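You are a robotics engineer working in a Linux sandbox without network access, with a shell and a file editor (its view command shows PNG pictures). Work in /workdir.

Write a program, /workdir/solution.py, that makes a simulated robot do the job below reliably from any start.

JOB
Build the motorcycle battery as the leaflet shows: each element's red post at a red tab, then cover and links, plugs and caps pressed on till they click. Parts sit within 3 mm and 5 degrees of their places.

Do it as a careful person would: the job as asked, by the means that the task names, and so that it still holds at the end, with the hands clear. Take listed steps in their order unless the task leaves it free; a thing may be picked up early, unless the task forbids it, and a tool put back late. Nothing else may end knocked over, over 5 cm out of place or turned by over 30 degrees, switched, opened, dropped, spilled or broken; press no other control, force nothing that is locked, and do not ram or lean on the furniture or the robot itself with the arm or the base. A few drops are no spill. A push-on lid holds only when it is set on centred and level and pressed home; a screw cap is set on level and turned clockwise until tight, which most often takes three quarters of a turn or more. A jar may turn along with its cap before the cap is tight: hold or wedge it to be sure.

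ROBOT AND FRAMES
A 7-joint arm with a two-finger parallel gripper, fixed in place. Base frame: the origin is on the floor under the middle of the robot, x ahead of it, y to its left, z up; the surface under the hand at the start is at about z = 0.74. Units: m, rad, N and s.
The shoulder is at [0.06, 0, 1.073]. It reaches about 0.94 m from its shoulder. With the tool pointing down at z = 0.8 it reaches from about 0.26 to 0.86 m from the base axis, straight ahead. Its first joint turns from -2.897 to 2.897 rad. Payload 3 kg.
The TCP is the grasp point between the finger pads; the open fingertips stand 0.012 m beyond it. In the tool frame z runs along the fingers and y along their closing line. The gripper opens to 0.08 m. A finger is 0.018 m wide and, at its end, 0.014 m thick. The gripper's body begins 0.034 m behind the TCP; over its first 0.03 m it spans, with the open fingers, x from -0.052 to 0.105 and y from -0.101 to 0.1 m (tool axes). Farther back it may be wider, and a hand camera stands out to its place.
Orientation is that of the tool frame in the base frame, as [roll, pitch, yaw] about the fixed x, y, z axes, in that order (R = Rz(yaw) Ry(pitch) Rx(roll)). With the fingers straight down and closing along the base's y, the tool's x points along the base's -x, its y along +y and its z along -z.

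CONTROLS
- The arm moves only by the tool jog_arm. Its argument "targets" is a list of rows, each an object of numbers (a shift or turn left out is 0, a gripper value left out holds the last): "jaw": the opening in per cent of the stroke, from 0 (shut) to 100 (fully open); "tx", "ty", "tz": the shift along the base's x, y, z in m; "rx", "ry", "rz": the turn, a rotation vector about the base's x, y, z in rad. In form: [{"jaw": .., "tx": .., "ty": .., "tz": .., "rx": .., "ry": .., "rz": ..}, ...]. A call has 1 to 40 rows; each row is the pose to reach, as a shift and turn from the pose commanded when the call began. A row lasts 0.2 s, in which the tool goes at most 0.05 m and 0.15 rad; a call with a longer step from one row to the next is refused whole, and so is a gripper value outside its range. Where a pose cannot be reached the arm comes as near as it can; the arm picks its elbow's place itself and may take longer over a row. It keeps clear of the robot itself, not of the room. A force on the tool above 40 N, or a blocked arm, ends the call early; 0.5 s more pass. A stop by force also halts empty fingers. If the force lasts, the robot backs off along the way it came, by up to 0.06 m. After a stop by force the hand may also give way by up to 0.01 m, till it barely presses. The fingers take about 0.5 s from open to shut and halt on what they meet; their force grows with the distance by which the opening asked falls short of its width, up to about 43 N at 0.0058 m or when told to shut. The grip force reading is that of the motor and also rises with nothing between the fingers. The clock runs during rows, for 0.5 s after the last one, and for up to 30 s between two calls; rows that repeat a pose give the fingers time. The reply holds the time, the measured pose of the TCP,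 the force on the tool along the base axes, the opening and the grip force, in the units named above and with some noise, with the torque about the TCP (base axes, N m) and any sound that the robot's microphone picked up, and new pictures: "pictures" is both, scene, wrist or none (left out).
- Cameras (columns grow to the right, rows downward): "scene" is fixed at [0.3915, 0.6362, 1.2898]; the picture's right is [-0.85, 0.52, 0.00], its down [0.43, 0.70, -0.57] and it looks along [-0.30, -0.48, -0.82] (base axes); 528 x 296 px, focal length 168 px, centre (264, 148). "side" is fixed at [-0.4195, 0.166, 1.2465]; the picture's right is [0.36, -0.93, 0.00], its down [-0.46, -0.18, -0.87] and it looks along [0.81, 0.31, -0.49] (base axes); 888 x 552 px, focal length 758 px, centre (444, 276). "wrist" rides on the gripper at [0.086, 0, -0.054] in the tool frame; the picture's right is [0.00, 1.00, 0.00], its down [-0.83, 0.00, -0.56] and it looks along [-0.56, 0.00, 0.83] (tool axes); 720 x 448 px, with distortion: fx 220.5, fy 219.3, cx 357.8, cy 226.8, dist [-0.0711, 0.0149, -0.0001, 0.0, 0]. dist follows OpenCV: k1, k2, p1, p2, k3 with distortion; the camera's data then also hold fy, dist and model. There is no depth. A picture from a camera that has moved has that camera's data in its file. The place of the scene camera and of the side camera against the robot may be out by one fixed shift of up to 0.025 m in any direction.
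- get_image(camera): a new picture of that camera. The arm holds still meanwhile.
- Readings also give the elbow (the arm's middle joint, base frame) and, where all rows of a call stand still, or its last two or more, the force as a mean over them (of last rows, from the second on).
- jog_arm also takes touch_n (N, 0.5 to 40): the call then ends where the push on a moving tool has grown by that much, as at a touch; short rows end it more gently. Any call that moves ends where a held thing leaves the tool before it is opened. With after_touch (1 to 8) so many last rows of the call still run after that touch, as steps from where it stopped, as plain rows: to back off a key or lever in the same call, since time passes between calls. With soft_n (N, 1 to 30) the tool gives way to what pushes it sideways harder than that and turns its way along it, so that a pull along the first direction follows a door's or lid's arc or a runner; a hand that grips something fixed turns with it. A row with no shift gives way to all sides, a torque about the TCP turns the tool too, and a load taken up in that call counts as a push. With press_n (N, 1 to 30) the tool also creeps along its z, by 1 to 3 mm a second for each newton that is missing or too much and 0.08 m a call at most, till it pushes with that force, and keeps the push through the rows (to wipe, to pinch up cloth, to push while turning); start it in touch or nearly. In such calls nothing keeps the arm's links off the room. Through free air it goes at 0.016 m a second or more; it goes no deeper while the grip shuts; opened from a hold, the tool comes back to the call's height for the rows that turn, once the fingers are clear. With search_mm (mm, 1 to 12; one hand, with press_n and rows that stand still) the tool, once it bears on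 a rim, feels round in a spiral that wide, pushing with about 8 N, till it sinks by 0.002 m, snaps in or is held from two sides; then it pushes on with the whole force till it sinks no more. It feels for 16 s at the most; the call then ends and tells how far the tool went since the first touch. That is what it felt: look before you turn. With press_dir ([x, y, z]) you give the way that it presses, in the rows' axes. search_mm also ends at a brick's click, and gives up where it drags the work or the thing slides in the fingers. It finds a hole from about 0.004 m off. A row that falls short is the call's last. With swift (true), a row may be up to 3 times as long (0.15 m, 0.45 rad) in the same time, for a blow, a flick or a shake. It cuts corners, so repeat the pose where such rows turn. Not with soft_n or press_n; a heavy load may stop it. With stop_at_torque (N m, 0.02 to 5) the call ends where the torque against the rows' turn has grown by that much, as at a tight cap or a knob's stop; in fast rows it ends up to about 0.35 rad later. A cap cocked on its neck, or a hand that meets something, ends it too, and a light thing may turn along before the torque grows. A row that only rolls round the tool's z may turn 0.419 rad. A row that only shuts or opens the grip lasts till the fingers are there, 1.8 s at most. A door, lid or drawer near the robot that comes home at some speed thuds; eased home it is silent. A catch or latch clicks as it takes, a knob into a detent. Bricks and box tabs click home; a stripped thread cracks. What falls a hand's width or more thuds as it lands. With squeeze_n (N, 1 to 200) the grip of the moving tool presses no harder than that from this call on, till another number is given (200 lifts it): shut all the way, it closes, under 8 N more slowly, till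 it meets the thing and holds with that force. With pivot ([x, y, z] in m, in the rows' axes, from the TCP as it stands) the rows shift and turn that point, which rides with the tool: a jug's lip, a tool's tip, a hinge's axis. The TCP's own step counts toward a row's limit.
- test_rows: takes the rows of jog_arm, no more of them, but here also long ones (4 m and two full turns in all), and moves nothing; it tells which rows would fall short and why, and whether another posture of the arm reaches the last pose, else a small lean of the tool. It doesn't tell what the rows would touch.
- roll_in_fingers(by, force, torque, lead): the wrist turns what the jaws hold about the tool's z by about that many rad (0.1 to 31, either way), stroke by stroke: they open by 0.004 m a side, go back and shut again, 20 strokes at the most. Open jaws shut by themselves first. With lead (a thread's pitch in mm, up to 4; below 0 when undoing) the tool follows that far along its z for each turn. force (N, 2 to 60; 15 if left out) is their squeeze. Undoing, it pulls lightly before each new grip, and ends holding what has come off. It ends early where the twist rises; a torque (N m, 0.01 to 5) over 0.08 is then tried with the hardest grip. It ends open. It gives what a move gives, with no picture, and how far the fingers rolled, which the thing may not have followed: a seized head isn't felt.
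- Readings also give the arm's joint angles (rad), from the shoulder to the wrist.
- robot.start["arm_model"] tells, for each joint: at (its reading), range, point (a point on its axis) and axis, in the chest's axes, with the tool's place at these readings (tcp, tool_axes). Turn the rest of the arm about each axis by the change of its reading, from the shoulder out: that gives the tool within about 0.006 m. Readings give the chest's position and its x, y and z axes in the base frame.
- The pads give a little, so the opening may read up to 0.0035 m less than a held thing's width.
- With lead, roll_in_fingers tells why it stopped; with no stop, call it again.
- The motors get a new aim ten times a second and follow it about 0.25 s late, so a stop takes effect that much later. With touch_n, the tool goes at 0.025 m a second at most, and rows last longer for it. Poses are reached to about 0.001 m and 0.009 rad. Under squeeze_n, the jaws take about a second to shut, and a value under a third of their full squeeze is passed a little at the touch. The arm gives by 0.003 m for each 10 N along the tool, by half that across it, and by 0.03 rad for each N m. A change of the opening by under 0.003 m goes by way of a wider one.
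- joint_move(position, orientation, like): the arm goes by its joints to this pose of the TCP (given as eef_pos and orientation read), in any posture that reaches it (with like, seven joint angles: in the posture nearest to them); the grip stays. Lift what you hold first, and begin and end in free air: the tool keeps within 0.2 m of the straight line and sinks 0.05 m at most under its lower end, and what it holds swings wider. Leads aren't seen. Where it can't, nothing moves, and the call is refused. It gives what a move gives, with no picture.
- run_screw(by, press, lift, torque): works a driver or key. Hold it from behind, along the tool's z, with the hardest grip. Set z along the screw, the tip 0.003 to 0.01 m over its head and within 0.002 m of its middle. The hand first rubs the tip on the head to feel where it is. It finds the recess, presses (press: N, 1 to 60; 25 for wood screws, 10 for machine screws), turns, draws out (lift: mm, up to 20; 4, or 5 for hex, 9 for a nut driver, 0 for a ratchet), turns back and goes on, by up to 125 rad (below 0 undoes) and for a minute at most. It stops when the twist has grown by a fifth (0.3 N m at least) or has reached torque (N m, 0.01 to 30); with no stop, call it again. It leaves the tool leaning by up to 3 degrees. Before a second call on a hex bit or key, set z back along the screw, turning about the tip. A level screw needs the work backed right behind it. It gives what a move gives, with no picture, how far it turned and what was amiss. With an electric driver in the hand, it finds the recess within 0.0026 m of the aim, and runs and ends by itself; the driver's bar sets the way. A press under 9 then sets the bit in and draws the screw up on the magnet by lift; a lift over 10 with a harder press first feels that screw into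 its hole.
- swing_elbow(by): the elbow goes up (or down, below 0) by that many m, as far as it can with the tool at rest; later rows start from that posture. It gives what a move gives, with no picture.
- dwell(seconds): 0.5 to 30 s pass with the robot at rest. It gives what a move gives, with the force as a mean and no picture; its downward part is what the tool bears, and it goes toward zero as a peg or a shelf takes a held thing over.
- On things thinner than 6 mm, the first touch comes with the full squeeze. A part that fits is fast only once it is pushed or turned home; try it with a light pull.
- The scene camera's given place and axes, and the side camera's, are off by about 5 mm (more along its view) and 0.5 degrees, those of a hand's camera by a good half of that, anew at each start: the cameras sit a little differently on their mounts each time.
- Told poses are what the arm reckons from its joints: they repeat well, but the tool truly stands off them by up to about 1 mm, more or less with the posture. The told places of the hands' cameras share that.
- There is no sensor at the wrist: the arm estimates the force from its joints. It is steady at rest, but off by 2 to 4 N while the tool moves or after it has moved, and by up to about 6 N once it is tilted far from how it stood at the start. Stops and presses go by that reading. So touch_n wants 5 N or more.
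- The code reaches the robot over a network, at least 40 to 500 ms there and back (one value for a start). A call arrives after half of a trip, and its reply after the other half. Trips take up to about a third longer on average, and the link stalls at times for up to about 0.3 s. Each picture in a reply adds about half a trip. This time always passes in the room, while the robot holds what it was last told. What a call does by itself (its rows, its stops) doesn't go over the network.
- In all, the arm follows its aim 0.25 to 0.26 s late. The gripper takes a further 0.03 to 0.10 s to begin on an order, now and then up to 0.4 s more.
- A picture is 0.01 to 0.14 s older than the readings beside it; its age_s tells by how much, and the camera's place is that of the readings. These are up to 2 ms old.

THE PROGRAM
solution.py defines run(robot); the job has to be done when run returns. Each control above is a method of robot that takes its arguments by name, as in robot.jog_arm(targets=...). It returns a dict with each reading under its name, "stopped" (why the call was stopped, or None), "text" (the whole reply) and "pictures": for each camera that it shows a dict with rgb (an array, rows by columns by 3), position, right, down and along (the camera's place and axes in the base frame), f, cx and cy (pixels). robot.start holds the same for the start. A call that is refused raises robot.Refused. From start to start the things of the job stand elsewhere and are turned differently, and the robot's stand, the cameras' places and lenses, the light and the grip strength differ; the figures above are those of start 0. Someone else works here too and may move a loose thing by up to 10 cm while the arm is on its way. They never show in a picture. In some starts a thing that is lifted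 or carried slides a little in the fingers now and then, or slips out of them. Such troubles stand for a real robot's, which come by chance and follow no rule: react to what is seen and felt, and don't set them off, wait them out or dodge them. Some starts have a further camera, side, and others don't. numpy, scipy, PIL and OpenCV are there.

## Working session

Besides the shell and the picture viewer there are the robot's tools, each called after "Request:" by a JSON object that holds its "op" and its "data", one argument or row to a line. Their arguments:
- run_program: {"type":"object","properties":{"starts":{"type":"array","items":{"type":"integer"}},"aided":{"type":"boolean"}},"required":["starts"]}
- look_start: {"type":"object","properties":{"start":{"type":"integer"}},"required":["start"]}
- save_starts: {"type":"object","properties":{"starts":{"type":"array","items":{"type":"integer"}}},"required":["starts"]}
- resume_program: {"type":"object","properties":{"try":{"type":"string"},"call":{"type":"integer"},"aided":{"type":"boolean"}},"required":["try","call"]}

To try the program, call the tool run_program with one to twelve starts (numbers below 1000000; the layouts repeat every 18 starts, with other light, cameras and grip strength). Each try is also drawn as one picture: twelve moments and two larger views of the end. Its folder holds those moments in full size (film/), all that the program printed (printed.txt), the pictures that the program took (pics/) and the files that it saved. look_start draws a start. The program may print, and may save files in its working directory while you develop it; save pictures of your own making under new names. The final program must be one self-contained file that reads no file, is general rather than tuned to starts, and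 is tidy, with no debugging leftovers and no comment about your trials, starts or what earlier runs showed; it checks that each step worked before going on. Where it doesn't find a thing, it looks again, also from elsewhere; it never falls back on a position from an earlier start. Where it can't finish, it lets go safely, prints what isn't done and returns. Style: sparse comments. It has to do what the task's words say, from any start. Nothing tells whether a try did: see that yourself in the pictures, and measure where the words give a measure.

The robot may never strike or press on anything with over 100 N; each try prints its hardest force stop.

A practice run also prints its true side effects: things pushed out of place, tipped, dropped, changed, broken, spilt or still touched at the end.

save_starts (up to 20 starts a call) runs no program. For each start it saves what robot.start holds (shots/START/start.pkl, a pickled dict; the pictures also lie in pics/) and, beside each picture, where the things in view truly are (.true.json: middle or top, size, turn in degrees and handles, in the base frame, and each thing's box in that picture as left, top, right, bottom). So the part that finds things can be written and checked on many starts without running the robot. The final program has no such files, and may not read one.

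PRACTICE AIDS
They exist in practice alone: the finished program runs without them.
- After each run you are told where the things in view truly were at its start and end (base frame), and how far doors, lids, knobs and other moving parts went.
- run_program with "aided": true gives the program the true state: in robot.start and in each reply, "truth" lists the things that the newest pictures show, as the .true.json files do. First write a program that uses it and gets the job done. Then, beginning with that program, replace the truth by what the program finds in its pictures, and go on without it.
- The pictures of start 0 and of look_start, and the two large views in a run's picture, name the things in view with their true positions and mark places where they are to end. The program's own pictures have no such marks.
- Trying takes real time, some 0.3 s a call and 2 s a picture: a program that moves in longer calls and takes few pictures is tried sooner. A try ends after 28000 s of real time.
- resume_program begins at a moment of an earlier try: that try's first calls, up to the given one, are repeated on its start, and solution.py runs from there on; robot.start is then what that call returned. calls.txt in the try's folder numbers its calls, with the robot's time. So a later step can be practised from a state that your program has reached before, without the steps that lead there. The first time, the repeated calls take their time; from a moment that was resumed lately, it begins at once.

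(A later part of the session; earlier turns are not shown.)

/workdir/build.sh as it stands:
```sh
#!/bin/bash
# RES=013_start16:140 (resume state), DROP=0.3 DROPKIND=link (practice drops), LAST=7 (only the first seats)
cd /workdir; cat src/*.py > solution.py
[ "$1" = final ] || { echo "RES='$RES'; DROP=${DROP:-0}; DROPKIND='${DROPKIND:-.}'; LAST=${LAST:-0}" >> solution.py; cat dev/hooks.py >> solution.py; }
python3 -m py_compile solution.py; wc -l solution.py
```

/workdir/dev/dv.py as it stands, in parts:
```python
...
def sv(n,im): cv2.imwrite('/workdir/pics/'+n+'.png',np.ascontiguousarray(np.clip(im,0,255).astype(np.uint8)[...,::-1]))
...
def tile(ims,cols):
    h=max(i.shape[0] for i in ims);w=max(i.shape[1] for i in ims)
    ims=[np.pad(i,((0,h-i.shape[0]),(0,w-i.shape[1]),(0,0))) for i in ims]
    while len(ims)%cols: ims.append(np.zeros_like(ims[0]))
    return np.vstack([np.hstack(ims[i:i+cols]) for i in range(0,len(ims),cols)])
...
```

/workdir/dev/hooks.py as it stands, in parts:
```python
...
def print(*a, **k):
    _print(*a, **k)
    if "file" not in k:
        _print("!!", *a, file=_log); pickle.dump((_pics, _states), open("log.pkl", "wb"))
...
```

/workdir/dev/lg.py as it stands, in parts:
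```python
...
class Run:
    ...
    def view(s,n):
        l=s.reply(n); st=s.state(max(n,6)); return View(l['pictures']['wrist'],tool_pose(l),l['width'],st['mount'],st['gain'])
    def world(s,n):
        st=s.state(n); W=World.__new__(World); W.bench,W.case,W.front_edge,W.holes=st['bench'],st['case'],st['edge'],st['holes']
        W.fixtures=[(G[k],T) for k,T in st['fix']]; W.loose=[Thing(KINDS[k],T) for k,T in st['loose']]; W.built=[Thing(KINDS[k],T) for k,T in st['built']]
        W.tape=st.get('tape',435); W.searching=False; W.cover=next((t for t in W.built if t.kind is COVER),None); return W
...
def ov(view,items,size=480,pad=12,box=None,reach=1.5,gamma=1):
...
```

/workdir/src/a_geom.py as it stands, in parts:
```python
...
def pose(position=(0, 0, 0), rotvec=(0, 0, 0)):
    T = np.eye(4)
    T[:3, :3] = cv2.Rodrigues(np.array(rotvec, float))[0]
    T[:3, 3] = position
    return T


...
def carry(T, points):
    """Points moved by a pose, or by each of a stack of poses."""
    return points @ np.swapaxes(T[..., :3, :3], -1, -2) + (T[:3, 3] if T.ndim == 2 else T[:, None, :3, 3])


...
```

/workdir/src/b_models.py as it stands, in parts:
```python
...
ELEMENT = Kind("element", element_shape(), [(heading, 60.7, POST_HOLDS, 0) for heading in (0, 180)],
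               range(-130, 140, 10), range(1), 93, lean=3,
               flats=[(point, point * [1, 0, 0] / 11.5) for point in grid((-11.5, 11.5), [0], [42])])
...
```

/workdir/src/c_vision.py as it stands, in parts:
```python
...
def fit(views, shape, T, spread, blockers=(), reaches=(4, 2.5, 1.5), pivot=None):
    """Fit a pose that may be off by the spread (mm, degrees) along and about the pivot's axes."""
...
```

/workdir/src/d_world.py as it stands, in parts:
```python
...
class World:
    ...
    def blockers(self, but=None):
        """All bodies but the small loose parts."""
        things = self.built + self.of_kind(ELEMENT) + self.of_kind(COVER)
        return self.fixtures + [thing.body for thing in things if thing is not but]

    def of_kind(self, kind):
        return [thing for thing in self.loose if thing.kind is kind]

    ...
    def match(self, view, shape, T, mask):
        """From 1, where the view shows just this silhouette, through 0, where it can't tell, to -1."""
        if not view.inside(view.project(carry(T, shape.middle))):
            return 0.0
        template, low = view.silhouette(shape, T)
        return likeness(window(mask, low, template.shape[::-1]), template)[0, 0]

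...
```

Request:
{"op": "run_program", "data": {
  "starts": [7,9,10,15,17,4,6,11]
}}

```text
start 7: the program ran to its end; ended at 687 s after 379 calls; force stops 0; side effects: none; picture: runs/016_start7/film.png
truly, at the start (base frame, m): cell element middle [0.304, 0.389, 0.801], turned -45.0 degrees; cell element middle [0.354, 0.339, 0.801], turned -45.0 degrees; cell element middle [0.403, 0.29, 0.801], turned -45.0 degrees; cell element middle [0.396, 0.481, 0.801], turned -45.0 degrees; cell element middle [0.445, 0.431, 0.801], turned -45.0 degrees; cell element middle [0.495, 0.382, 0.801], turned -45.0 degrees; motorcycle battery cover middle [0.905, 0.067, 0.753], turned -31.0 degrees; cell link middle [0.685, 0.039, 0.751], turned 119.0 degrees; cell link middle [0.69, -0.03, 0.751], turned 125.0 degrees; cell link middle [0.717, -0.097, 0.751], turned 3.0 degrees; cell link middle [0.801, -0.014, 0.751], turned 14.0 degrees; cell link middle [0.811, -0.129, 0.751], turned -31.0 degrees; push-in vent plug middle [0.506, 0.064, 0.753], turned 105.0 degrees; push-in vent plug middle [0.541, -0.014, 0.753], turned 131.0 degrees; push-in vent plug middle [0.575, 0.034, 0.758], turned -45.0 degrees; push-in vent plug middle [0.606, 0.002, 0.758], turned -45.0 degrees
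truly, at the end (base frame, m): cell element middle [0.539, 0.261, 0.808], turned -45.0 degrees; cell element middle [0.632, 0.168, 0.808], turned -45.0 degrees; cell element middle [0.609, 0.191, 0.808], turned 135.0 degrees; cell element middle [0.586, 0.214, 0.808], turned -45.0 degrees; cell element middle [0.563, 0.237, 0.808], turned 135.0 degrees; cell element middle [0.656, 0.144, 0.808], turned 135.0 degrees; motorcycle battery cover middle [0.597, 0.202, 0.852], turned -44.0 degrees; cell link middle [0.616, 0.221, 0.865], turned 135.0 degrees; cell link middle [0.602, 0.16, 0.865], turned -44.0 degrees; cell link middle [0.569, 0.267, 0.865], turned 136.0 degrees; cell link middle [0.663, 0.174, 0.865], turned 135.0 degrees; cell link middle [0.556, 0.206, 0.865], turned 135.0 degrees; push-in vent plug middle [0.633, 0.168, 0.87], turned 1.0 degrees; push-in vent plug middle [0.656, 0.144, 0.87], turned 126.0 degrees; push-in vent plug middle [0.586, 0.214, 0.87], turned -146.0 degrees; push-in vent plug middle [0.609, 0.191, 0.87], turned 25.0 degrees
link 4-5: the fingers didn't close on the link as they should
the battery is built
calls 379 real 893 s cpu 74 mem 413

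start 9: the program ran to its end; ended at 944 s after 420 calls; force stops 0; side effects: none; picture: runs/016_start9/film.png
truly, at the start (base frame, m): cell element middle [-0.01, 0.44, 0.801], turned 0.0 degrees; cell element middle [0.06, 0.44, 0.801], turned 0.0 degrees; cell element middle [0.13, 0.44, 0.801], turned 0.0 degrees; cell element middle [-0.01, 0.57, 0.801], turned 0.0 degrees; cell element middle [0.06, 0.57, 0.801], turned 0.0 degrees; cell element middle [0.13, 0.57, 0.801], turned 0.0 degrees; motorcycle battery cover middle [0.644, 0.635, 0.753], turned 3.0 degrees; cell link middle [0.501, 0.485, 0.751], turned 133.0 degrees; cell link middle [0.567, 0.466, 0.751], turned 102.0 degrees; cell link middle [0.493, 0.589, 0.751], turned 74.0 degrees; cell link middle [0.661, 0.5, 0.751], turned 35.0 degrees; cell link middle [0.683, 0.452, 0.751], turned 7.0 degrees; push-in vent plug middle [0.342, 0.407, 0.753], turned -164.0 degrees; push-in vent plug middle [0.305, 0.316, 0.753], turned -16.0 degrees; push-in vent plug middle [0.378, 0.317, 0.753], turned 112.0 degrees; push-in vent plug middle [0.478, 0.38, 0.758], turned 0.0 degrees
truly, at the end (base frame, m): cell element middle [0.248, 0.515, 0.808], turned 1.0 degrees; cell element middle [0.28, 0.515, 0.808], turned 180.0 degrees; cell element middle [0.346, 0.515, 0.808], turned -180.0 degrees; cell element middle [0.379, 0.516, 0.808], turned 0.0 degrees; cell element middle [0.315, 0.515, 0.808], turned 0.0 degrees; cell element middle [0.414, 0.515, 0.808], turned 180.0 degrees; motorcycle battery cover middle [0.331, 0.515, 0.852], turned 0.0 degrees; cell link middle [0.396, 0.541, 0.865], turned -180.0 degrees; cell link middle [0.265, 0.541, 0.865], turned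 180.0 degrees; cell link middle [0.363, 0.489, 0.865], turned 0.0 degrees; cell link middle [0.298, 0.49, 0.865], turned -180.0 degrees; cell link middle [0.33, 0.541, 0.865], turned 0.0 degrees; push-in vent plug middle [0.38, 0.515, 0.87], turned 137.0 degrees; push-in vent plug middle [0.248, 0.515, 0.87], turned -26.0 degrees; push-in vent plug middle [0.413, 0.515, 0.87], turned 112.0 degrees; push-in vent plug middle [0.281, 0.515, 0.87], turned 50.0 degrees
element 3: the arm stopped short: stopped in row 6: the held thing left the tool; the commanded pose is now the measured one
red cap: the arm stopped short: stopped in row 9: the held thing left the tool; the commanded pose is now the measured one
the battery is built
calls 420 real 1102 s cpu 91 mem 431

start 10: the program ran to its end; ended at 688 s after 383 calls; force stops 0; side effects: none; picture: runs/016_start10/film.png
truly, at the start (base frame, m): cell element middle [-0.01, 0.49, 0.801], turned 0.0 degrees; cell element middle [0.06, 0.49, 0.801], turned 0.0 degrees; cell element middle [0.13, 0.49, 0.801], turned 0.0 degrees; cell element middle [-0.01, 0.62, 0.801], turned 0.0 degrees; cell element middle [0.06, 0.62, 0.801], turned 0.0 degrees; cell element middle [0.13, 0.62, 0.801], turned 0.0 degrees; motorcycle battery cover middle [0.605, 0.645, 0.753], turned 0.0 degrees; cell link middle [0.52, 0.529, 0.751], turned 36.0 degrees; cell link middle [0.587, 0.517, 0.751], turned 28.0 degrees; cell link middle [0.613, 0.565, 0.751], turned -170.0 degrees; cell link middle [0.612, 0.391, 0.751], turned 15.0 degrees; cell link middle [0.751, 0.498, 0.751], turned 123.0 degrees; push-in vent plug middle [0.308, 0.476, 0.753], turned -28.0 degrees; push-in vent plug middle [0.289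, 0.429, 0.753], turned -157.0 degrees; push-in vent plug middle [0.43, 0.365, 0.753], turned -161.0 degrees; push-in vent plug middle [0.521, 0.461, 0.753], turned -59.0 degrees
truly, at the end (base frame, m): cell element middle [0.313, 0.565, 0.808], turned 0.0 degrees; cell element middle [0.28, 0.565, 0.808], turned 180.0 degrees; cell element middle [0.346, 0.565, 0.808], turned 180.0 degrees; cell element middle [0.247, 0.565, 0.808], turned 0.0 degrees; cell element middle [0.379, 0.565, 0.808], turned 0.0 degrees; cell element middle [0.412, 0.564, 0.808], turned 180.0 degrees; motorcycle battery cover middle [0.33, 0.564, 0.852], turned 0.0 degrees; cell link middle [0.296, 0.539, 0.865], turned -180.0 degrees; cell link middle [0.264, 0.591, 0.865], turned 180.0 degrees; cell link middle [0.396, 0.59, 0.865], turned 180.0 degrees; cell link middle [0.329, 0.59, 0.865], turned 180.0 degrees; cell link middle [0.362, 0.539, 0.865], turned 0.0 degrees; push-in vent plug middle [0.379, 0.564, 0.87], turned -78.0 degrees; push-in vent plug middle [0.28, 0.564, 0.87], turned -87.0 degrees; push-in vent plug middle [0.247, 0.564, 0.87], turned -169.0 degrees; push-in vent plug middle [0.412, 0.564, 0.87], turned -69.0 degrees
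link 3-4: the arm stopped short: stopped in row 1: the held thing left the tool; the commanded pose is now the measured one
the battery is built
calls 383 real 899 s cpu 80 mem 427

start 15: the program ran to its end; ended at 794 s after 391 calls; force stops 0; side effects: none; picture: runs/016_start15/film.png
truly, at the start (base frame, m): cell element middle [0.339, 0.424, 0.801], turned -45.0 degrees; cell element middle [0.389, 0.375, 0.801], turned -45.0 degrees; cell element middle [0.438, 0.325, 0.801], turned -45.0 degrees; cell element middle [0.431, 0.516, 0.801], turned -45.0 degrees; cell element middle [0.481, 0.467, 0.801], turned -45.0 degrees; cell element middle [0.53, 0.417, 0.801], turned -45.0 degrees; motorcycle battery cover middle [0.879, 0.096, 0.753], turned -43.0 degrees; cell link middle [0.719, 0.073, 0.751], turned 30.0 degrees; cell link middle [0.766, 0.029, 0.751], turned -137.0 degrees; cell link middle [0.836, -0.015, 0.751], turned -107.0 degrees; cell link middle [0.787, -0.091, 0.751], turned -2.0 degrees; cell link middle [0.819, -0.178, 0.751], turned -14.0 degrees; push-in vent plug middle [0.418, 0.173, 0.753], turned -149.0 degrees; push-in vent plug middle [0.513, 0.085, 0.753], turned 44.0 degrees; push-in vent plug middle [0.61, 0.069, 0.758], turned -45.0 degrees; push-in vent plug middle [0.656, -0.058, 0.753], turned 4.0 degrees
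truly, at the end (base frame, m): cell element middle [0.575, 0.296, 0.808], turned -45.0 degrees; cell element middle [0.622, 0.249, 0.808], turned -45.0 degrees; cell element middle [0.645, 0.227, 0.808], turned 135.0 degrees; cell element middle [0.668, 0.203, 0.808], turned -45.0 degrees; cell element middle [0.598, 0.272, 0.808], turned 135.0 degrees; cell element middle [0.692, 0.178, 0.808], turned 134.0 degrees; motorcycle battery cover middle [0.633, 0.237, 0.852], turned -45.0 degrees; cell link middle [0.638, 0.196, 0.865], turned 135.0 degrees; cell link middle [0.605, 0.303, 0.865], turned -46.0 degrees; cell link middle [0.592, 0.242, 0.865], turned -45.0 degrees; cell link middle [0.652, 0.255, 0.865], turned 135.0 degrees; cell link middle [0.698, 0.209, 0.865], turned 135.0 degrees; push-in vent plug middle [0.622, 0.249, 0.87], turned 116.0 degrees; push-in vent plug middle [0.598, 0.272, 0.87], turned 80.0 degrees; push-in vent plug middle [0.575, 0.296, 0.87], turned -66.0 degrees; push-in vent plug middle [0.645, 0.225, 0.87], turned 90.0 degrees
cover: the fingers didn't close on the cover as they should
the battery is built
calls 391 real 972 s cpu 80 mem 461

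start 17: the program ran to its end; ended at 728 s after 389 calls; force stops 0; side effects: none; picture: runs/016_start17/film.png
truly, at the start (base frame, m): cell element middle [-0.01, 0.49, 0.801], turned 0.0 degrees; cell element middle [0.06, 0.49, 0.801], turned 0.0 degrees; cell element middle [0.13, 0.49, 0.801], turned 0.0 degrees; cell element middle [-0.01, 0.62, 0.801], turned 0.0 degrees; cell element middle [0.06, 0.62, 0.801], turned 0.0 degrees; cell element middle [0.13, 0.62, 0.801], turned 0.0 degrees; motorcycle battery cover middle [0.615, 0.645, 0.753], turned 14.0 degrees; cell link middle [0.495, 0.527, 0.751], turned 88.0 degrees; cell link middle [0.539, 0.512, 0.751], turned 80.0 degrees; cell link middle [0.61, 0.465, 0.751], turned 92.0 degrees; cell link middle [0.682, 0.525, 0.751], turned -38.0 degrees; cell link middle [0.761, 0.415, 0.751], turned -147.0 degrees; push-in vent plug middle [0.262, 0.367, 0.753], turned 23.0 degrees; push-in vent plug middle [0.342, 0.469, 0.753], turned -143.0 degrees; push-in vent plug middle [0.452, 0.466, 0.753], turned 20.0 degrees; push-in vent plug middle [0.478, 0.43, 0.758], turned 0.0 degrees
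truly, at the end (base frame, m): cell element middle [0.313, 0.565, 0.808], turned 0.0 degrees; cell element middle [0.247, 0.565, 0.808], turned 0.0 degrees; cell element middle [0.346, 0.565, 0.808], turned 180.0 degrees; cell element middle [0.379, 0.565, 0.808], turned 0.0 degrees; cell element middle [0.281, 0.566, 0.808], turned 180.0 degrees; cell element middle [0.412, 0.565, 0.808], turned 180.0 degrees; motorcycle battery cover middle [0.331, 0.564, 0.852], turned 0.0 degrees; cell link middle [0.297, 0.539, 0.865], turned 0.0 degrees; cell link middle [0.396, 0.591, 0.865], turned 180.0 degrees; cell link middle [0.265, 0.591, 0.865], turned -180.0 degrees; cell link middle [0.363, 0.539, 0.865], turned 0.0 degrees; cell link middle [0.33, 0.591, 0.865], turned 0.0 degrees; push-in vent plug middle [0.248, 0.565, 0.87], turned 2.0 degrees; push-in vent plug middle [0.38, 0.564, 0.87], turned 167.0 degrees; push-in vent plug middle [0.347, 0.564, 0.87], turned 9.0 degrees; push-in vent plug middle [0.281, 0.565, 0.87], turned 50.0 degrees
the battery is built
calls 389 real 956 s cpu 83 mem 452

start 4: the program ran to its end; ended at 814 s after 424 calls; force stops 0; side effects: none; picture: runs/016_start4/film.png
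truly, at the start (base frame, m): cell element middle [0.375, 0.46, 0.801], turned -45.0 degrees; cell element middle [0.424, 0.41, 0.801], turned -45.0 degrees; cell element middle [0.474, 0.361, 0.801], turned -45.0 degrees; cell element middle [0.467, 0.552, 0.801], turned -45.0 degrees; cell element middle [0.516, 0.502, 0.801], turned -45.0 degrees; cell element middle [0.566, 0.453, 0.801], turned -45.0 degrees; motorcycle battery cover middle [0.919, 0.135, 0.753], turned -45.0 degrees; cell link middle [0.749, 0.111, 0.751], turned -12.0 degrees; cell link middle [0.802, 0.09, 0.751], turned 45.0 degrees; cell link middle [0.826, 0.033, 0.751], turned 45.0 degrees; cell link middle [0.868, -0.054, 0.751], turned 32.0 degrees; cell link middle [0.916, -0.086, 0.751], turned -66.0 degrees; push-in vent plug middle [0.6, 0.193, 0.753], turned 17.0 degrees; push-in vent plug middle [0.558, 0.113, 0.753], turned 172.0 degrees; push-in vent plug middle [0.645, 0.104, 0.758], turned -45.0 degrees; push-in vent plug middle [0.677, 0.073, 0.758], turned -45.0 degrees
truly, at the end (base frame, m): cell element middle [0.657, 0.286, 0.808], turned -45.0 degrees; cell element middle [0.703, 0.239, 0.808], turned -45.0 degrees; cell element middle [0.679, 0.262, 0.808], turned 135.0 degrees; cell element middle [0.61, 0.332, 0.808], turned -45.0 degrees; cell element middle [0.634, 0.308, 0.808], turned 135.0 degrees; cell element middle [0.727, 0.215, 0.808], turned 134.0 degrees; motorcycle battery cover middle [0.668, 0.273, 0.852], turned -45.0 degrees; cell link middle [0.733, 0.245, 0.865], turned 135.0 degrees; cell link middle [0.64, 0.338, 0.865], turned 135.0 degrees; cell link middle [0.627, 0.278, 0.865], turned 135.0 degrees; cell link middle [0.687, 0.291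, 0.865], turned 135.0 degrees; cell link middle [0.673, 0.231, 0.865], turned -44.0 degrees; push-in vent plug middle [0.703, 0.238, 0.87], turned -38.0 degrees; push-in vent plug middle [0.633, 0.308, 0.87], turned -153.0 degrees; push-in vent plug middle [0.68, 0.261, 0.87], turned 25.0 degrees; push-in vent plug middle [0.657, 0.285, 0.87], turned -145.0 degrees
link 3-4: the fingers didn't close on the link as they should
the battery is built
calls 424 real 1087 s cpu 107 mem 484

start 6: the program ran to its end; ended at 842 s after 413 calls; force stops 0; side effects: none; picture: runs/016_start6/film.png
truly, at the start (base frame, m): cell element middle [-0.01, 0.49, 0.801], turned 0.0 degrees; cell element middle [0.06, 0.49, 0.801], turned 0.0 degrees; cell element middle [0.13, 0.49, 0.801], turned 0.0 degrees; cell element middle [-0.01, 0.62, 0.801], turned 0.0 degrees; cell element middle [0.06, 0.62, 0.801], turned 0.0 degrees; cell element middle [0.13, 0.62, 0.801], turned 0.0 degrees; motorcycle battery cover middle [0.612, 0.665, 0.753], turned -8.0 degrees; cell link middle [0.496, 0.536, 0.751], turned 95.0 degrees; cell link middle [0.552, 0.489, 0.751], turned -23.0 degrees; cell link middle [0.634, 0.54, 0.751], turned -36.0 degrees; cell link middle [0.7, 0.438, 0.751], turned 104.0 degrees; cell link middle [0.735, 0.524, 0.751], turned 54.0 degrees; push-in vent plug middle [0.291, 0.379, 0.753], turned -160.0 degrees; push-in vent plug middle [0.386, 0.398, 0.753], turned -26.0 degrees; push-in vent plug middle [0.377, 0.341, 0.753], turned -167.0 degrees; push-in vent plug middle [0.432, 0.368, 0.753], turned -135.0 degrees
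truly, at the end (base frame, m): cell element middle [0.314, 0.566, 0.808], turned 0.0 degrees; cell element middle [0.379, 0.566, 0.808], turned 0.0 degrees; cell element middle [0.346, 0.566, 0.808], turned -180.0 degrees; cell element middle [0.247, 0.566, 0.808], turned 0.0 degrees; cell element middle [0.281, 0.565, 0.808], turned 180.0 degrees; cell element middle [0.413, 0.566, 0.808], turned 180.0 degrees; motorcycle battery cover middle [0.331, 0.565, 0.852], turned 0.0 degrees; cell link middle [0.297, 0.54, 0.865], turned -1.0 degrees; cell link middle [0.265, 0.592, 0.865], turned 0.0 degrees; cell link middle [0.396, 0.591, 0.865], turned 0.0 degrees; cell link middle [0.33, 0.592, 0.865], turned -180.0 degrees; cell link middle [0.363, 0.539, 0.865], turned -180.0 degrees; push-in vent plug middle [0.281, 0.565, 0.87], turned -110.0 degrees; push-in vent plug middle [0.347, 0.565, 0.87], turned 44.0 degrees; push-in vent plug middle [0.248, 0.565, 0.87], turned -176.0 degrees; push-in vent plug middle [0.38, 0.565, 0.87], turned -109.0 degrees
the battery is built
calls 413 real 1054 s cpu 89 mem 466

start 11: the program ran to its end; ended at 780 s after 397 calls; force stops 0; side effects: none; picture: runs/016_start11/film.png
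truly, at the start (base frame, m): cell element middle [0.04, 0.49, 0.801], turned 0.0 degrees; cell element middle [0.11, 0.49, 0.801], turned 0.0 degrees; cell element middle [0.18, 0.49, 0.801], turned 0.0 degrees; cell element middle [0.04, 0.62, 0.801], turned 0.0 degrees; cell element middle [0.11, 0.62, 0.801], turned 0.0 degrees; cell element middle [0.18, 0.62, 0.801], turned 0.0 degrees; motorcycle battery cover middle [0.655, 0.657, 0.753], turned 6.0 degrees; cell link middle [0.548, 0.547, 0.751], turned 99.0 degrees; cell link middle [0.603, 0.547, 0.751], turned 84.0 degrees; cell link middle [0.626, 0.473, 0.751], turned 107.0 degrees; cell link middle [0.718, 0.415, 0.751], turned -112.0 degrees; cell link middle [0.794, 0.419, 0.751], turned 55.0 degrees; push-in vent plug middle [0.335, 0.437, 0.753], turned 173.0 degrees; push-in vent plug middle [0.416, 0.458, 0.753], turned -170.0 degrees; push-in vent plug middle [0.458, 0.367, 0.753], turned 102.0 degrees; push-in vent plug middle [0.536, 0.382, 0.753], turned 34.0 degrees
truly, at the end (base frame, m): cell element middle [0.365, 0.566, 0.808], turned 0.0 degrees; cell element middle [0.429, 0.565, 0.808], turned 0.0 degrees; cell element middle [0.462, 0.565, 0.808], turned 180.0 degrees; cell element middle [0.297, 0.565, 0.808], turned 0.0 degrees; cell element middle [0.332, 0.566, 0.808], turned -180.0 degrees; cell element middle [0.396, 0.565, 0.808], turned 180.0 degrees; motorcycle battery cover middle [0.38, 0.565, 0.852], turned 0.0 degrees; cell link middle [0.347, 0.539, 0.865], turned 0.0 degrees; cell link middle [0.38, 0.591, 0.865], turned -180.0 degrees; cell link middle [0.314, 0.591, 0.865], turned -180.0 degrees; cell link middle [0.445, 0.59, 0.865], turned 0.0 degrees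; cell link middle [0.412, 0.539, 0.865], turned -180.0 degrees; push-in vent plug middle [0.363, 0.565, 0.87], turned 133.0 degrees; push-in vent plug middle [0.429, 0.565, 0.87], turned 140.0 degrees; push-in vent plug middle [0.297, 0.565, 0.87], turned 92.0 degrees; push-in vent plug middle [0.462, 0.565, 0.87], turned 44.0 degrees
link 4-5: the arm stopped short: stopped in row 1: the held thing left the tool; the commanded pose is now the measured one
the battery is built
calls 397 real 1011 s cpu 87 mem 447
```

```bash
cd /workdir && mkdir -p backup && cp -r src backup/src_016 && cp solution.py backup/solution_016.py; ls runs/016_start9 runs/016_start9/film | head -30
```

```text
runs/016_start9:
calls.txt
film
film.png
log.pkl
pics
printed.txt
solution.py
trace.txt
v0001.png
v0003.png
v0004.png
v0005.png
v0006.png
v0008.png
v0010.png
v0012.png
v0014.png
v0016.png
v0019.png
v0023.png
v0031.png
v0037.png
v0040.png
v0049.png
v0051.png
v0053.png
v0057.png
v0065.png
v0072.png
```

View /workdir/runs/016_start9/film.png

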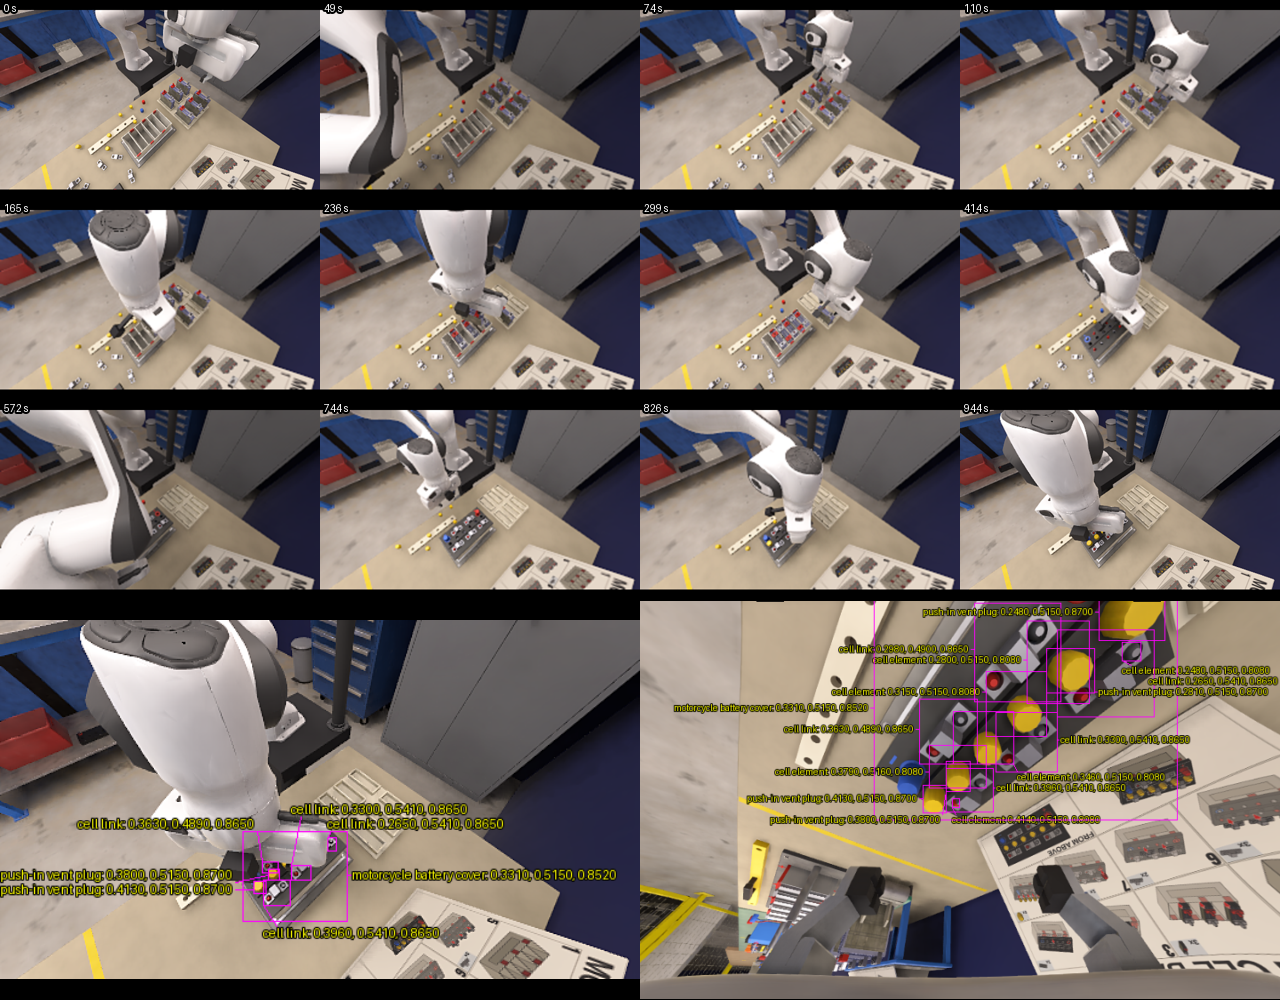

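```bash
cd /workdir && python3 - <<'E'
import re,glob,collections
C=collections.Counter()
for f in glob.glob('runs/01[0-6]*/trace.txt'):
    cur=None
    for l in open(f):
        m=re.match(r'\s+plan (element|cover|link|plug|red cap|blue cap)',l)
        if m: cur=m.group(1)
        m=re.search(r"\] (.*?)(\[.*'.*\]|snap|pop|thud|click)\s*$",l)
        for s in re.findall(r"(snap|pop|thud|click|crack|knock)",l):
            if not l.startswith('   plan') and 'stopover' not in l: C[cur,s]+=1
print(C)
E
ls shots/0 shots/0/pics; head -c 1200 shots/0/pics/*scene*.true.json; grep -n "SEATED cover" -B8 runs/016_start9/trace.txt | cut -c1-170
```

```text
Counter({('plug', 'snap'): 90, ('red cap', 'snap'): 15, ('blue cap', 'snap'): 15, ('element', 'thud'): 3, ('red cap', 'thud'): 1})
shots/0:
pics
start.pkl

shots/0/pics:
000_scene.json
000_scene.png
000_scene.true.json
000_side.json
000_side.png
000_side.true.json
000_wrist.json
000_wrist.png
000_wrist.true.json
{"time_s": 0.0, "things": [{"name": "cell element", "centre": [-0.01, 0.44, 0.801], "size": [0.028, 0.093, 0.113], "yaw": 0.0, "tilt": 0, "foot_top_z": [0.745, 0.858], "box": [318, 123, 345, 156]}, {"name": "cell element", "centre": [0.06, 0.44, 0.801], "size": [0.028, 0.093, 0.113], "yaw": 0.0, "tilt": 0, "foot_top_z": [0.745, 0.858], "box": [303, 131, 330, 164]}, {"name": "cell element", "centre": [0.13, 0.44, 0.801], "size": [0.028, 0.093, 0.113], "yaw": 0.0, "tilt": 0, "foot_top_z": [0.745, 0.858], "box": [289, 139, 314, 173]}, {"name": "cell element", "centre": [-0.01, 0.57, 0.801], "size": [0.028, 0.093, 0.113], "yaw": 0.0, "tilt": 0, "foot_top_z": [0.745, 0.858], "box": [345, 149, 378, 184]}, {"name": "cell element", "centre": [0.06, 0.57, 0.801], "size": [0.028, 0.093, 0.113], "yaw": 0.0, "tilt": 0, "foot_top_z":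 [0.745, 0.858], "box": [328, 159, 362, 194]}, {"name": "cell element", "centre": [0.13, 0.57, 0.801], "size": [0.028, 0.093, 0.113], "yaw": 0.0, "tilt": 0, "foot_top_z": [0.745, 0.858], "box": [311, 169, 345, 206]}, {"name": "motorcycle battery cover", "centre": [0.604, 0.588, 0.753], "size": [0.209, 0.109, 0.026], "yaw": 4.0, "tilt": 0, "foot_top_z": [0.74, 0.766]199-   battery [0.4 0.2 0.3 0.  0.  0.2]
200-   aim [-64.8   0.1 129.4] h-180 t-5
201-176 t408/372 11  [-64.7   0.4 158.6] h-180 t-5 w21.6 F [ 0.4  1.4 -2.8]  
202-177 t412/377 16 {'touch_n': 8} [-65.    0.3 129. ] h-180 t-5 w21.6 F [-1.8  0.9  0.1] touch15 
203-178 t414/379 3  [-65.1   0.3 129. ] h-180 t-5 w27.7 F [-0.2  1.5 -1.8]  
204-179 t416/380 4  [-64.8  -0.  158.7] h-180 t-5 w27.7 F [ 1.7  0.6 -2.1]  
205-180 t418/384 4 {'pictures': 'wrist'} [-64.9   0.4 213.3] h-180 t-5 w79.6 F [-0.2  2.1 -0.4]  
206-   battery [0.4 0.2 0.3 0.  0.  0.2]
207:   SEATED cover sup0.90 [0.3 0.6 0.  0.  0.  0. ]
```

```bash
cd /workdir && cat > solution.py <<'E'
import numpy as np
def run(robot):
    r=robot.jog_arm(targets=[{"jaw":0}]*4); print(r["eef_pos"])
    for k in range(3):
        r=robot.jog_arm(targets=[{"tz":-0.003*(i+1)} for i in range(16)],touch_n=12 if k==0 else 13)
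        print(r["eef_pos"],r["wrist_force"],r.get("heard"),r["stopped"])
    r=robot.jog_arm(targets=[{"tz":0.03}]*2)
    r=robot.jog_arm(targets=[{"tx":0.04},{"tx":0.065},{"tx":0.065}])
    r=robot.jog_arm(targets=[{"tz":-0.002*(i+1)} for i in range(25)],touch_n=34)
    print(r["eef_pos"],r["wrist_force"],r.get("heard"),r["stopped"])
    r=robot.jog_arm(targets=[{"tz":0.04}]*2,pictures="wrist")
E
```

```text
(no output)
```

Request:
{"op": "resume_program", "data": {
  "try": "016_start9",
  "call": 179
}}

```text
start 9: the program ran to its end; ended at 435 s after 8 calls; force stops 0; side effects: none; picture: runs/017_start9/film.png
truly, at the start (base frame, m): cell element middle [-0.01, 0.44, 0.801], turned 0.0 degrees; cell element middle [0.06, 0.44, 0.801], turned 0.0 degrees; cell element middle [0.13, 0.44, 0.801], turned 0.0 degrees; cell element middle [-0.01, 0.57, 0.801], turned 0.0 degrees; cell element middle [0.06, 0.57, 0.801], turned 0.0 degrees; cell element middle [0.13, 0.57, 0.801], turned 0.0 degrees; motorcycle battery cover middle [0.644, 0.635, 0.753], turned 3.0 degrees; cell link middle [0.501, 0.485, 0.751], turned 133.0 degrees; cell link middle [0.567, 0.466, 0.751], turned 102.0 degrees; cell link middle [0.493, 0.589, 0.751], turned 74.0 degrees; cell link middle [0.661, 0.5, 0.751], turned 35.0 degrees; cell link middle [0.683, 0.452, 0.751], turned 7.0 degrees; push-in vent plug middle [0.342, 0.407, 0.753], turned -164.0 degrees; push-in vent plug middle [0.305, 0.316, 0.753], turned -16.0 degrees; push-in vent plug middle [0.378, 0.317, 0.753], turned 112.0 degrees; push-in vent plug middle [0.478, 0.38, 0.758], turned 0.0 degrees
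truly, at the end (base frame, m): cell element middle [0.248, 0.515, 0.808], turned 1.0 degrees; cell element middle [0.28, 0.515, 0.808], turned 180.0 degrees; cell element middle [0.346, 0.515, 0.808], turned -180.0 degrees; cell element middle [0.379, 0.516, 0.808], turned 0.0 degrees; cell element middle [0.315, 0.515, 0.808], turned 0.0 degrees; cell element middle [0.413, 0.515, 0.808], turned 180.0 degrees; motorcycle battery cover middle [0.331, 0.516, 0.852], turned 0.0 degrees; cell link middle [0.501, 0.485, 0.751], turned 133.0 degrees; cell link middle [0.567, 0.466, 0.751], turned 102.0 degrees; cell link middle [0.493, 0.589, 0.751], turned 74.0 degrees; cell link middle [0.661, 0.5, 0.751], turned 35.0 degrees; cell link middle [0.683, 0.452, 0.751], turned 7.0 degrees; push-in vent plug middle [0.342, 0.407, 0.753], turned -164.0 degrees; push-in vent plug middle [0.305, 0.316, 0.753], turned -16.0 degrees; push-in vent plug middle [0.378, 0.317, 0.753], turned 112.0 degrees; push-in vent plug middle [0.478, 0.38, 0.758], turned 0.0 degrees
[0.2656, 0.5148, 0.8988]
[0.2662, 0.5151, 0.878] [-1.2, -0.5, -0.5] None stopped in row 10: the force on the tool changed by as much as was asked; the commanded pose now lies on the row's line, as far along as the tool got
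[0.2661, 0.515, 0.878] [-1.2, -0.4, -0.9] None stopped in row 4: the force on the tool changed by as much as was asked; the commanded pose now lies on the row's line, as far along as the tool got
[0.2661, 0.515, 0.878] [-1.5, 0.7, -0.1] None stopped in row 4: the force on the tool changed by as much as was asked; the commanded pose now lies on the row's line, as far along as the tool got
[0.3307, 0.5157, 0.8777] [-2.7, -1.4, 4.6] None stopped in row 23: the force on the tool changed by as much as was asked; the commanded pose now lies on the row's line, as far along as the tool got
```

```bash
cd /workdir && ./build.sh >/dev/null; python3 - <<'E'
import re,glob
for f in sorted(glob.glob('runs/01[0-6]*/trace.txt')):
    L=[l.rstrip() for l in open(f) if not l.startswith('   saw') and not l.startswith('   batt')]
    for i,l in enumerate(L):
        if 'left the tool' in l and not l.startswith('!!'):
            j=max(k for k in range(i) if 'squeeze' in L[k]); p=max(k for k in range(i) if L[k].startswith('   plan'))
            g=lambda s:(re.search(r' t(\d+)/',s).group(1),re.search(r'(\[[-\d. ]+\]) h',s).group(1))
            nxt=next((L[k] for k in range(i,len(L)) if L[k].startswith('   plan')),'')
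            print(f.split('/')[1],L[p][8:16],'grip',*g(L[j]),'call+%d'%(int(l.split()[0])-int(L[j].split()[0])),*g(l),re.search(r'row \d+',l).group(0),'n=%s'%l.split()[2],'->',nxt[8:45])
E
```

```text
Traceback (most recent call last):
  File "<stdin>", line 6, in <module>
ValueError: max() iterable argument is empty
```

```bash
cd /workdir && cat > dev/slips.py <<'E'
import re,glob,sys
for f in sorted(glob.glob('runs/%s*/trace.txt'%sys.argv[1])):
    L=[l.rstrip() for l in open(f) if not l.startswith('   saw') and not l.startswith('   batt')]
    for i,l in enumerate(L):
        if 'left the tool' in l and not l.startswith('!!'):
          try:
            j=max(k for k in range(i) if re.search(r' w(1[5-9]|2[0-3]|59|6[01]|49)',L[k]) and not re.search(r' w(1[5-9]|2[0-3]|59|6[01]|49)',L[k-1]) and L[k][0]!=' ' and L[k-1][0]!=' '); p=max(k for k in range(i) if L[k].startswith('   plan'))
            g=lambda s:(re.search(r' t(\d+)/',s).group(1),re.sub(' +',' ',re.search(r'(\[[-\d. ]+\]) h',s).group(1)))
            nxt=next((L[k] for k in range(i,len(L)) if L[k].startswith('   plan')),'')
            print(f.split('/')[1],L[p][8:16],'grip',*g(L[j]),'call',l.split()[0],'+%d'%(int(l.split()[0])-int(L[j].split()[0])),*g(l),re.search(r'row \d+',l).group(0),'/%s'%l.split()[2],'->',re.sub(' +',' ',nxt[8:45]))
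          except Exception as e: print(f,l[:80],e)
E
python3 dev/slips.py '01[0-6]'
```

```text
010_start3 element  grip 99 [-340.5 54.5 112.7] call 45 +1 101 [-341.1 54.2 241.7] row 6 /6 -> element [-269.2 -75.8 61.5] up1 co
010_start3 element  grip 145 [-270.8 54.6 111.8] call 72 +1 148 [-271.1 54.7 241.6] row 6 /6 -> element [-199.5 54.9 61.5] up1 co
013_start11 element  grip 68 [-340.7 54.4 111.9] call 29 +1 70 [-341.5 54.4 236.4] row 6 /6 -> element [-339.7 -75.5 61.5] up1 co
013_start11 link [ - grip 573 [ -21.1 -200.9 24.6] call 283 +1 575 [ -20.7 -201.1 171.4] row 6 /6 -> 
013_start12 element  grip 233 [-200.6 53.5 112.5] call 116 +1 235 [-201. 53.3 242.9] row 6 /6 -> element [-199.9 51.2 61.5] up1 co
013_start16 element  grip 142 [-199.5 55.4 112.2] call 78 +1 145 [-200.4 55.9 241.8] row 6 /6 -> element [-269.6 55.4 61.5] up1 co
013_start16 element  grip 198 [-339.7 55.4 112.1] call 108 +2 203 [-197.2 36.5 242.3] row 11 /22 -> element [-268.2 42.8 75.2] up1 co
013_start16 element  grip 217 [-269.3 43.5 125.6] call 119 +1 219 [-269.8 43.3 242.1] row 5 /5 -> element [-267.3 45.6 74.7] up1 co
013_start8 cover [2 grip 595 [189.8 137.3 27.5] call 312 +1 598 [190. 137.9 173.2] row 6 /6 -> cover [244.9 114.7 13. ] up1 cost4.9
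013_start8 link [24 grip 698 [249.4 -49. 25.1] call 369 +1 700 [249.5 -49.1 170.2] row 6 /6 -> link [249.1 -50.1 11.5] up1 cost0.9 
013_start8 link [24 grip 717 [249.2 -49.1 24.3] call 382 +1 720 [248.7 -50.1 169.7] row 6 /6 -> link [270.4 -53.5 11.5] up1 cost0.9 
013_start8 link [15 grip 790 [164.5 -16.6 17.2] call 424 +2 793 [171.7 -23.5 85.5] row 3 /20 -> link [187.9 -16.8 11.5] up1 cost1.9 
014_start16 element  grip 326 [-174.6 52.5 37.3] call 24 +1 329 [-174.5 54.3 162.7] row 11 /18 -> element [-144.3 60.5 56.5] up1 co
015_start16 element  grip 341 [-202.1 49. 39.1] call 34 +2 347 [-201.1 49.5 274. ] row 6 /13 -> element [-258.7 55. 32.2] up-0 c
015_start16 element  grip 365 [-211.5 56.1 38.8] call 44 +1 368 [-211.1 57.2 158.1] row 10 /18 -> element [-197.2 25.9 35.9] up0 co
015_start16 element  grip 474 [-187.6 28.7 37.1] call 105 +2 480 [-187.8 30.6 274.2] row 5 /13 -> 
016_start10 link [ 2 grip 307 [ 281.5 -175.1 25.8] call 166 +2 310 [ 280.7 -173.8 170.7] row 1 /11 -> link [ 281.2 -175.2 11.5] up1 cost1
016_start11 link [ 4 grip 454 [ 410.8 -151.4 16.8] call 221 +2 457 [ 410.8 -150.7 77.5] row 1 /13 -> link [ 414.8 -146.6 11.5] up1 cost1
016_start9 element  grip 112 [-340.2 55.2 112.4] call 46 +1 115 [-339.5 55.5 241.9] row 6 /6 -> element [-270. 55.4 61.5] up1 co
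016_start9 red cap  grip 605 [-100.6 -176.8 24.1] call 266 +2 610 [-81.5 -29.5 169.5] row 9 /9 -> red cap [ -87.6 -104.7 9.5] up0 co
```

```bash
cd /workdir; head -c 1700 dev/lg.py; echo; cat > /tmp/v2.py <<'E'
import sys; sys.path.insert(0,'/workdir/dev')
from lg import *
R=Run('015_start16')
ims=[]
for n in sorted(R.pics)[:14]:
    if n not in R.states: continue
    W=R.world(n); v=R.view(n)
    tr=[t for t in R.pics[n].get('truth',[]) if t['name']=='cell element' and t['tilt']>20]
    for t in W.of_kind(ELEMENT):
        if t.pose[2,2]<0.9:
            c=carry(t.pose,np.array([0,0,.0565]))
            print(n,(c*1000).round(1),'tilt',np.degrees(np.arccos(t.pose[2,2])).round(),[(x['centre'],x['tilt'],x['yaw']) for x in tr], 'sup',np.round(fit([v],ELEMENT.shape,t.pose,(.1,0,0,0,0,0),W.blockers(t),(1.5,))[1:],2))
            ims.append(ov(v,[(ELEMENT.shape,t.pose,W.blockers(t))],size=400,pad=25))
sv('t',tile(ims[:6],3))
E
python3 /tmp/v2.py
```

```text
"""load a run of the full program: view(n), world state(n)"""
import sys,time; sys.path.insert(0,'/workdir/dev')
from dv import *
G=globals(); src(G,'a_','b_','c_','d_','e_','f_','g_')
KINDS={k.name:k for k in (ELEMENT,COVER)+SMALL_KINDS}
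class Run:
    def __init__(s,name):
        s.d=sorted(glob.glob(f'/workdir/runs/{name}*'),key=len)[0]
        p,s.states=pickle.load(open(s.d+'/log.pkl','rb')); s.pics={l['n']:l for l in p}
    def state(s,n): return s.states[max([k for k in s.states if k<=n] or [min(s.states)])]
    def reply(s,n):
        l=s.pics[n]; l['pictures']['wrist']['rgb']=cv2.imread(s.d+'/v%04d.png'%n)[...,::-1]; return l
    def view(s,n):
        l=s.reply(n); st=s.state(max(n,6)); return View(l['pictures']['wrist'],tool_pose(l),l['width'],st['mount'],st['gain'])
    def world(s,n):
        st=s.state(n); W=World.__new__(World); W.bench,W.case,W.front_edge,W.holes=st['bench'],st['case'],st['edge'],st['holes']
        W.fixtures=[(G[k],T) for k,T in st['fix']]; W.loose=[Thing(KINDS[k],T) for k,T in st['loose']]; W.built=[Thing(KINDS[k],T) for k,T in st['built']]
        W.tape=st.get('tape',435); W.searching=False; W.cover=next((t for t in W.built if t.kind is COVER),None); return W
    def held(s,n):
        h=s.state(n)['held']; return h and Thing(KINDS[h[0]],h[1])
def draw(v,bodies,col=(255,0,255),im=None):
    im=np.ascontiguousarray(v.rgb.clip(0,255).astype(np.uint8)) if im is None else im
    for s,T in bodies:
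        if not len(s.points): continue
        i,_,_=visible_edges(v,s,T,[])
        for p in v.project(carry(T,s.points[i])): cv2.circle(im,tuple((p*16).astype(int).tolist()),6,col,-1,cv2.LINE_AA,4)
    return im
def ov(view,items,size=480,pad
4 [488.6 599.6 771. ] tilt 92.0 [([0.49, 0.599, 0.773], 91, 135.0)] sup [  0.84 198.  ]
13 [421.  658.9 774.8] tilt 89.0 [([0.424, 0.661, 0.774], 90, 134.0)] sup [  0.64 194.  ]
15 [419.3 662.8 770. ] tilt 92.0 [([0.424, 0.661, 0.774], 90, 134.0)] sup [  0.69 224.  ]
26 [420.5 660.6 773.6] tilt 90.0 [([0.421, 0.66, 0.774], 90, 154.0)] sup [  0.78 199.  ]
28 [421.1 660.5 774.3] tilt 90.0 [([0.421, 0.66, 0.774], 90, 154.0)] sup [  0.85 242.  ]
37 [417.4 670.8 772.2] tilt 90.0 [([0.417, 0.669, 0.774], 90, -29.0)] sup [  0.75 205.  ]
39 [417.1 669.3 774.5] tilt 91.0 [([0.417, 0.669, 0.774], 90, -29.0)] sup [  0.93 241.  ]
48 [440.5 606.8 775.9] tilt 88.0 [([0.443, 0.607, 0.774], 90, 24.0)] sup [  0.77 210.  ]
51 [442.4 607.3 774.4] tilt 90.0 [([0.443, 0.607, 0.774], 90, 24.0)] sup [  0.71 235.  ]
60 [443.8 619.2 774. ] tilt 90.0 [([0.444, 0.619, 0.774], 90, -63.0)] sup [  0.78 246.  ]
63 [444.3 619.3 774.3] tilt 90.0 [([0.444, 0.619, 0.774], 90, -63.0)] sup [  0.79 224.  ]
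72 [449.9 646.7 777.5] tilt 88.0 [([0.453, 0.648, 0.774], 90, -173.0)] sup [  0.66 245.  ]
74 [449.9 646.7 777.5] tilt 88.0 [([0.453, 0.648, 0.774], 90, -173.0)] sup [  0.26 241.  ]
```

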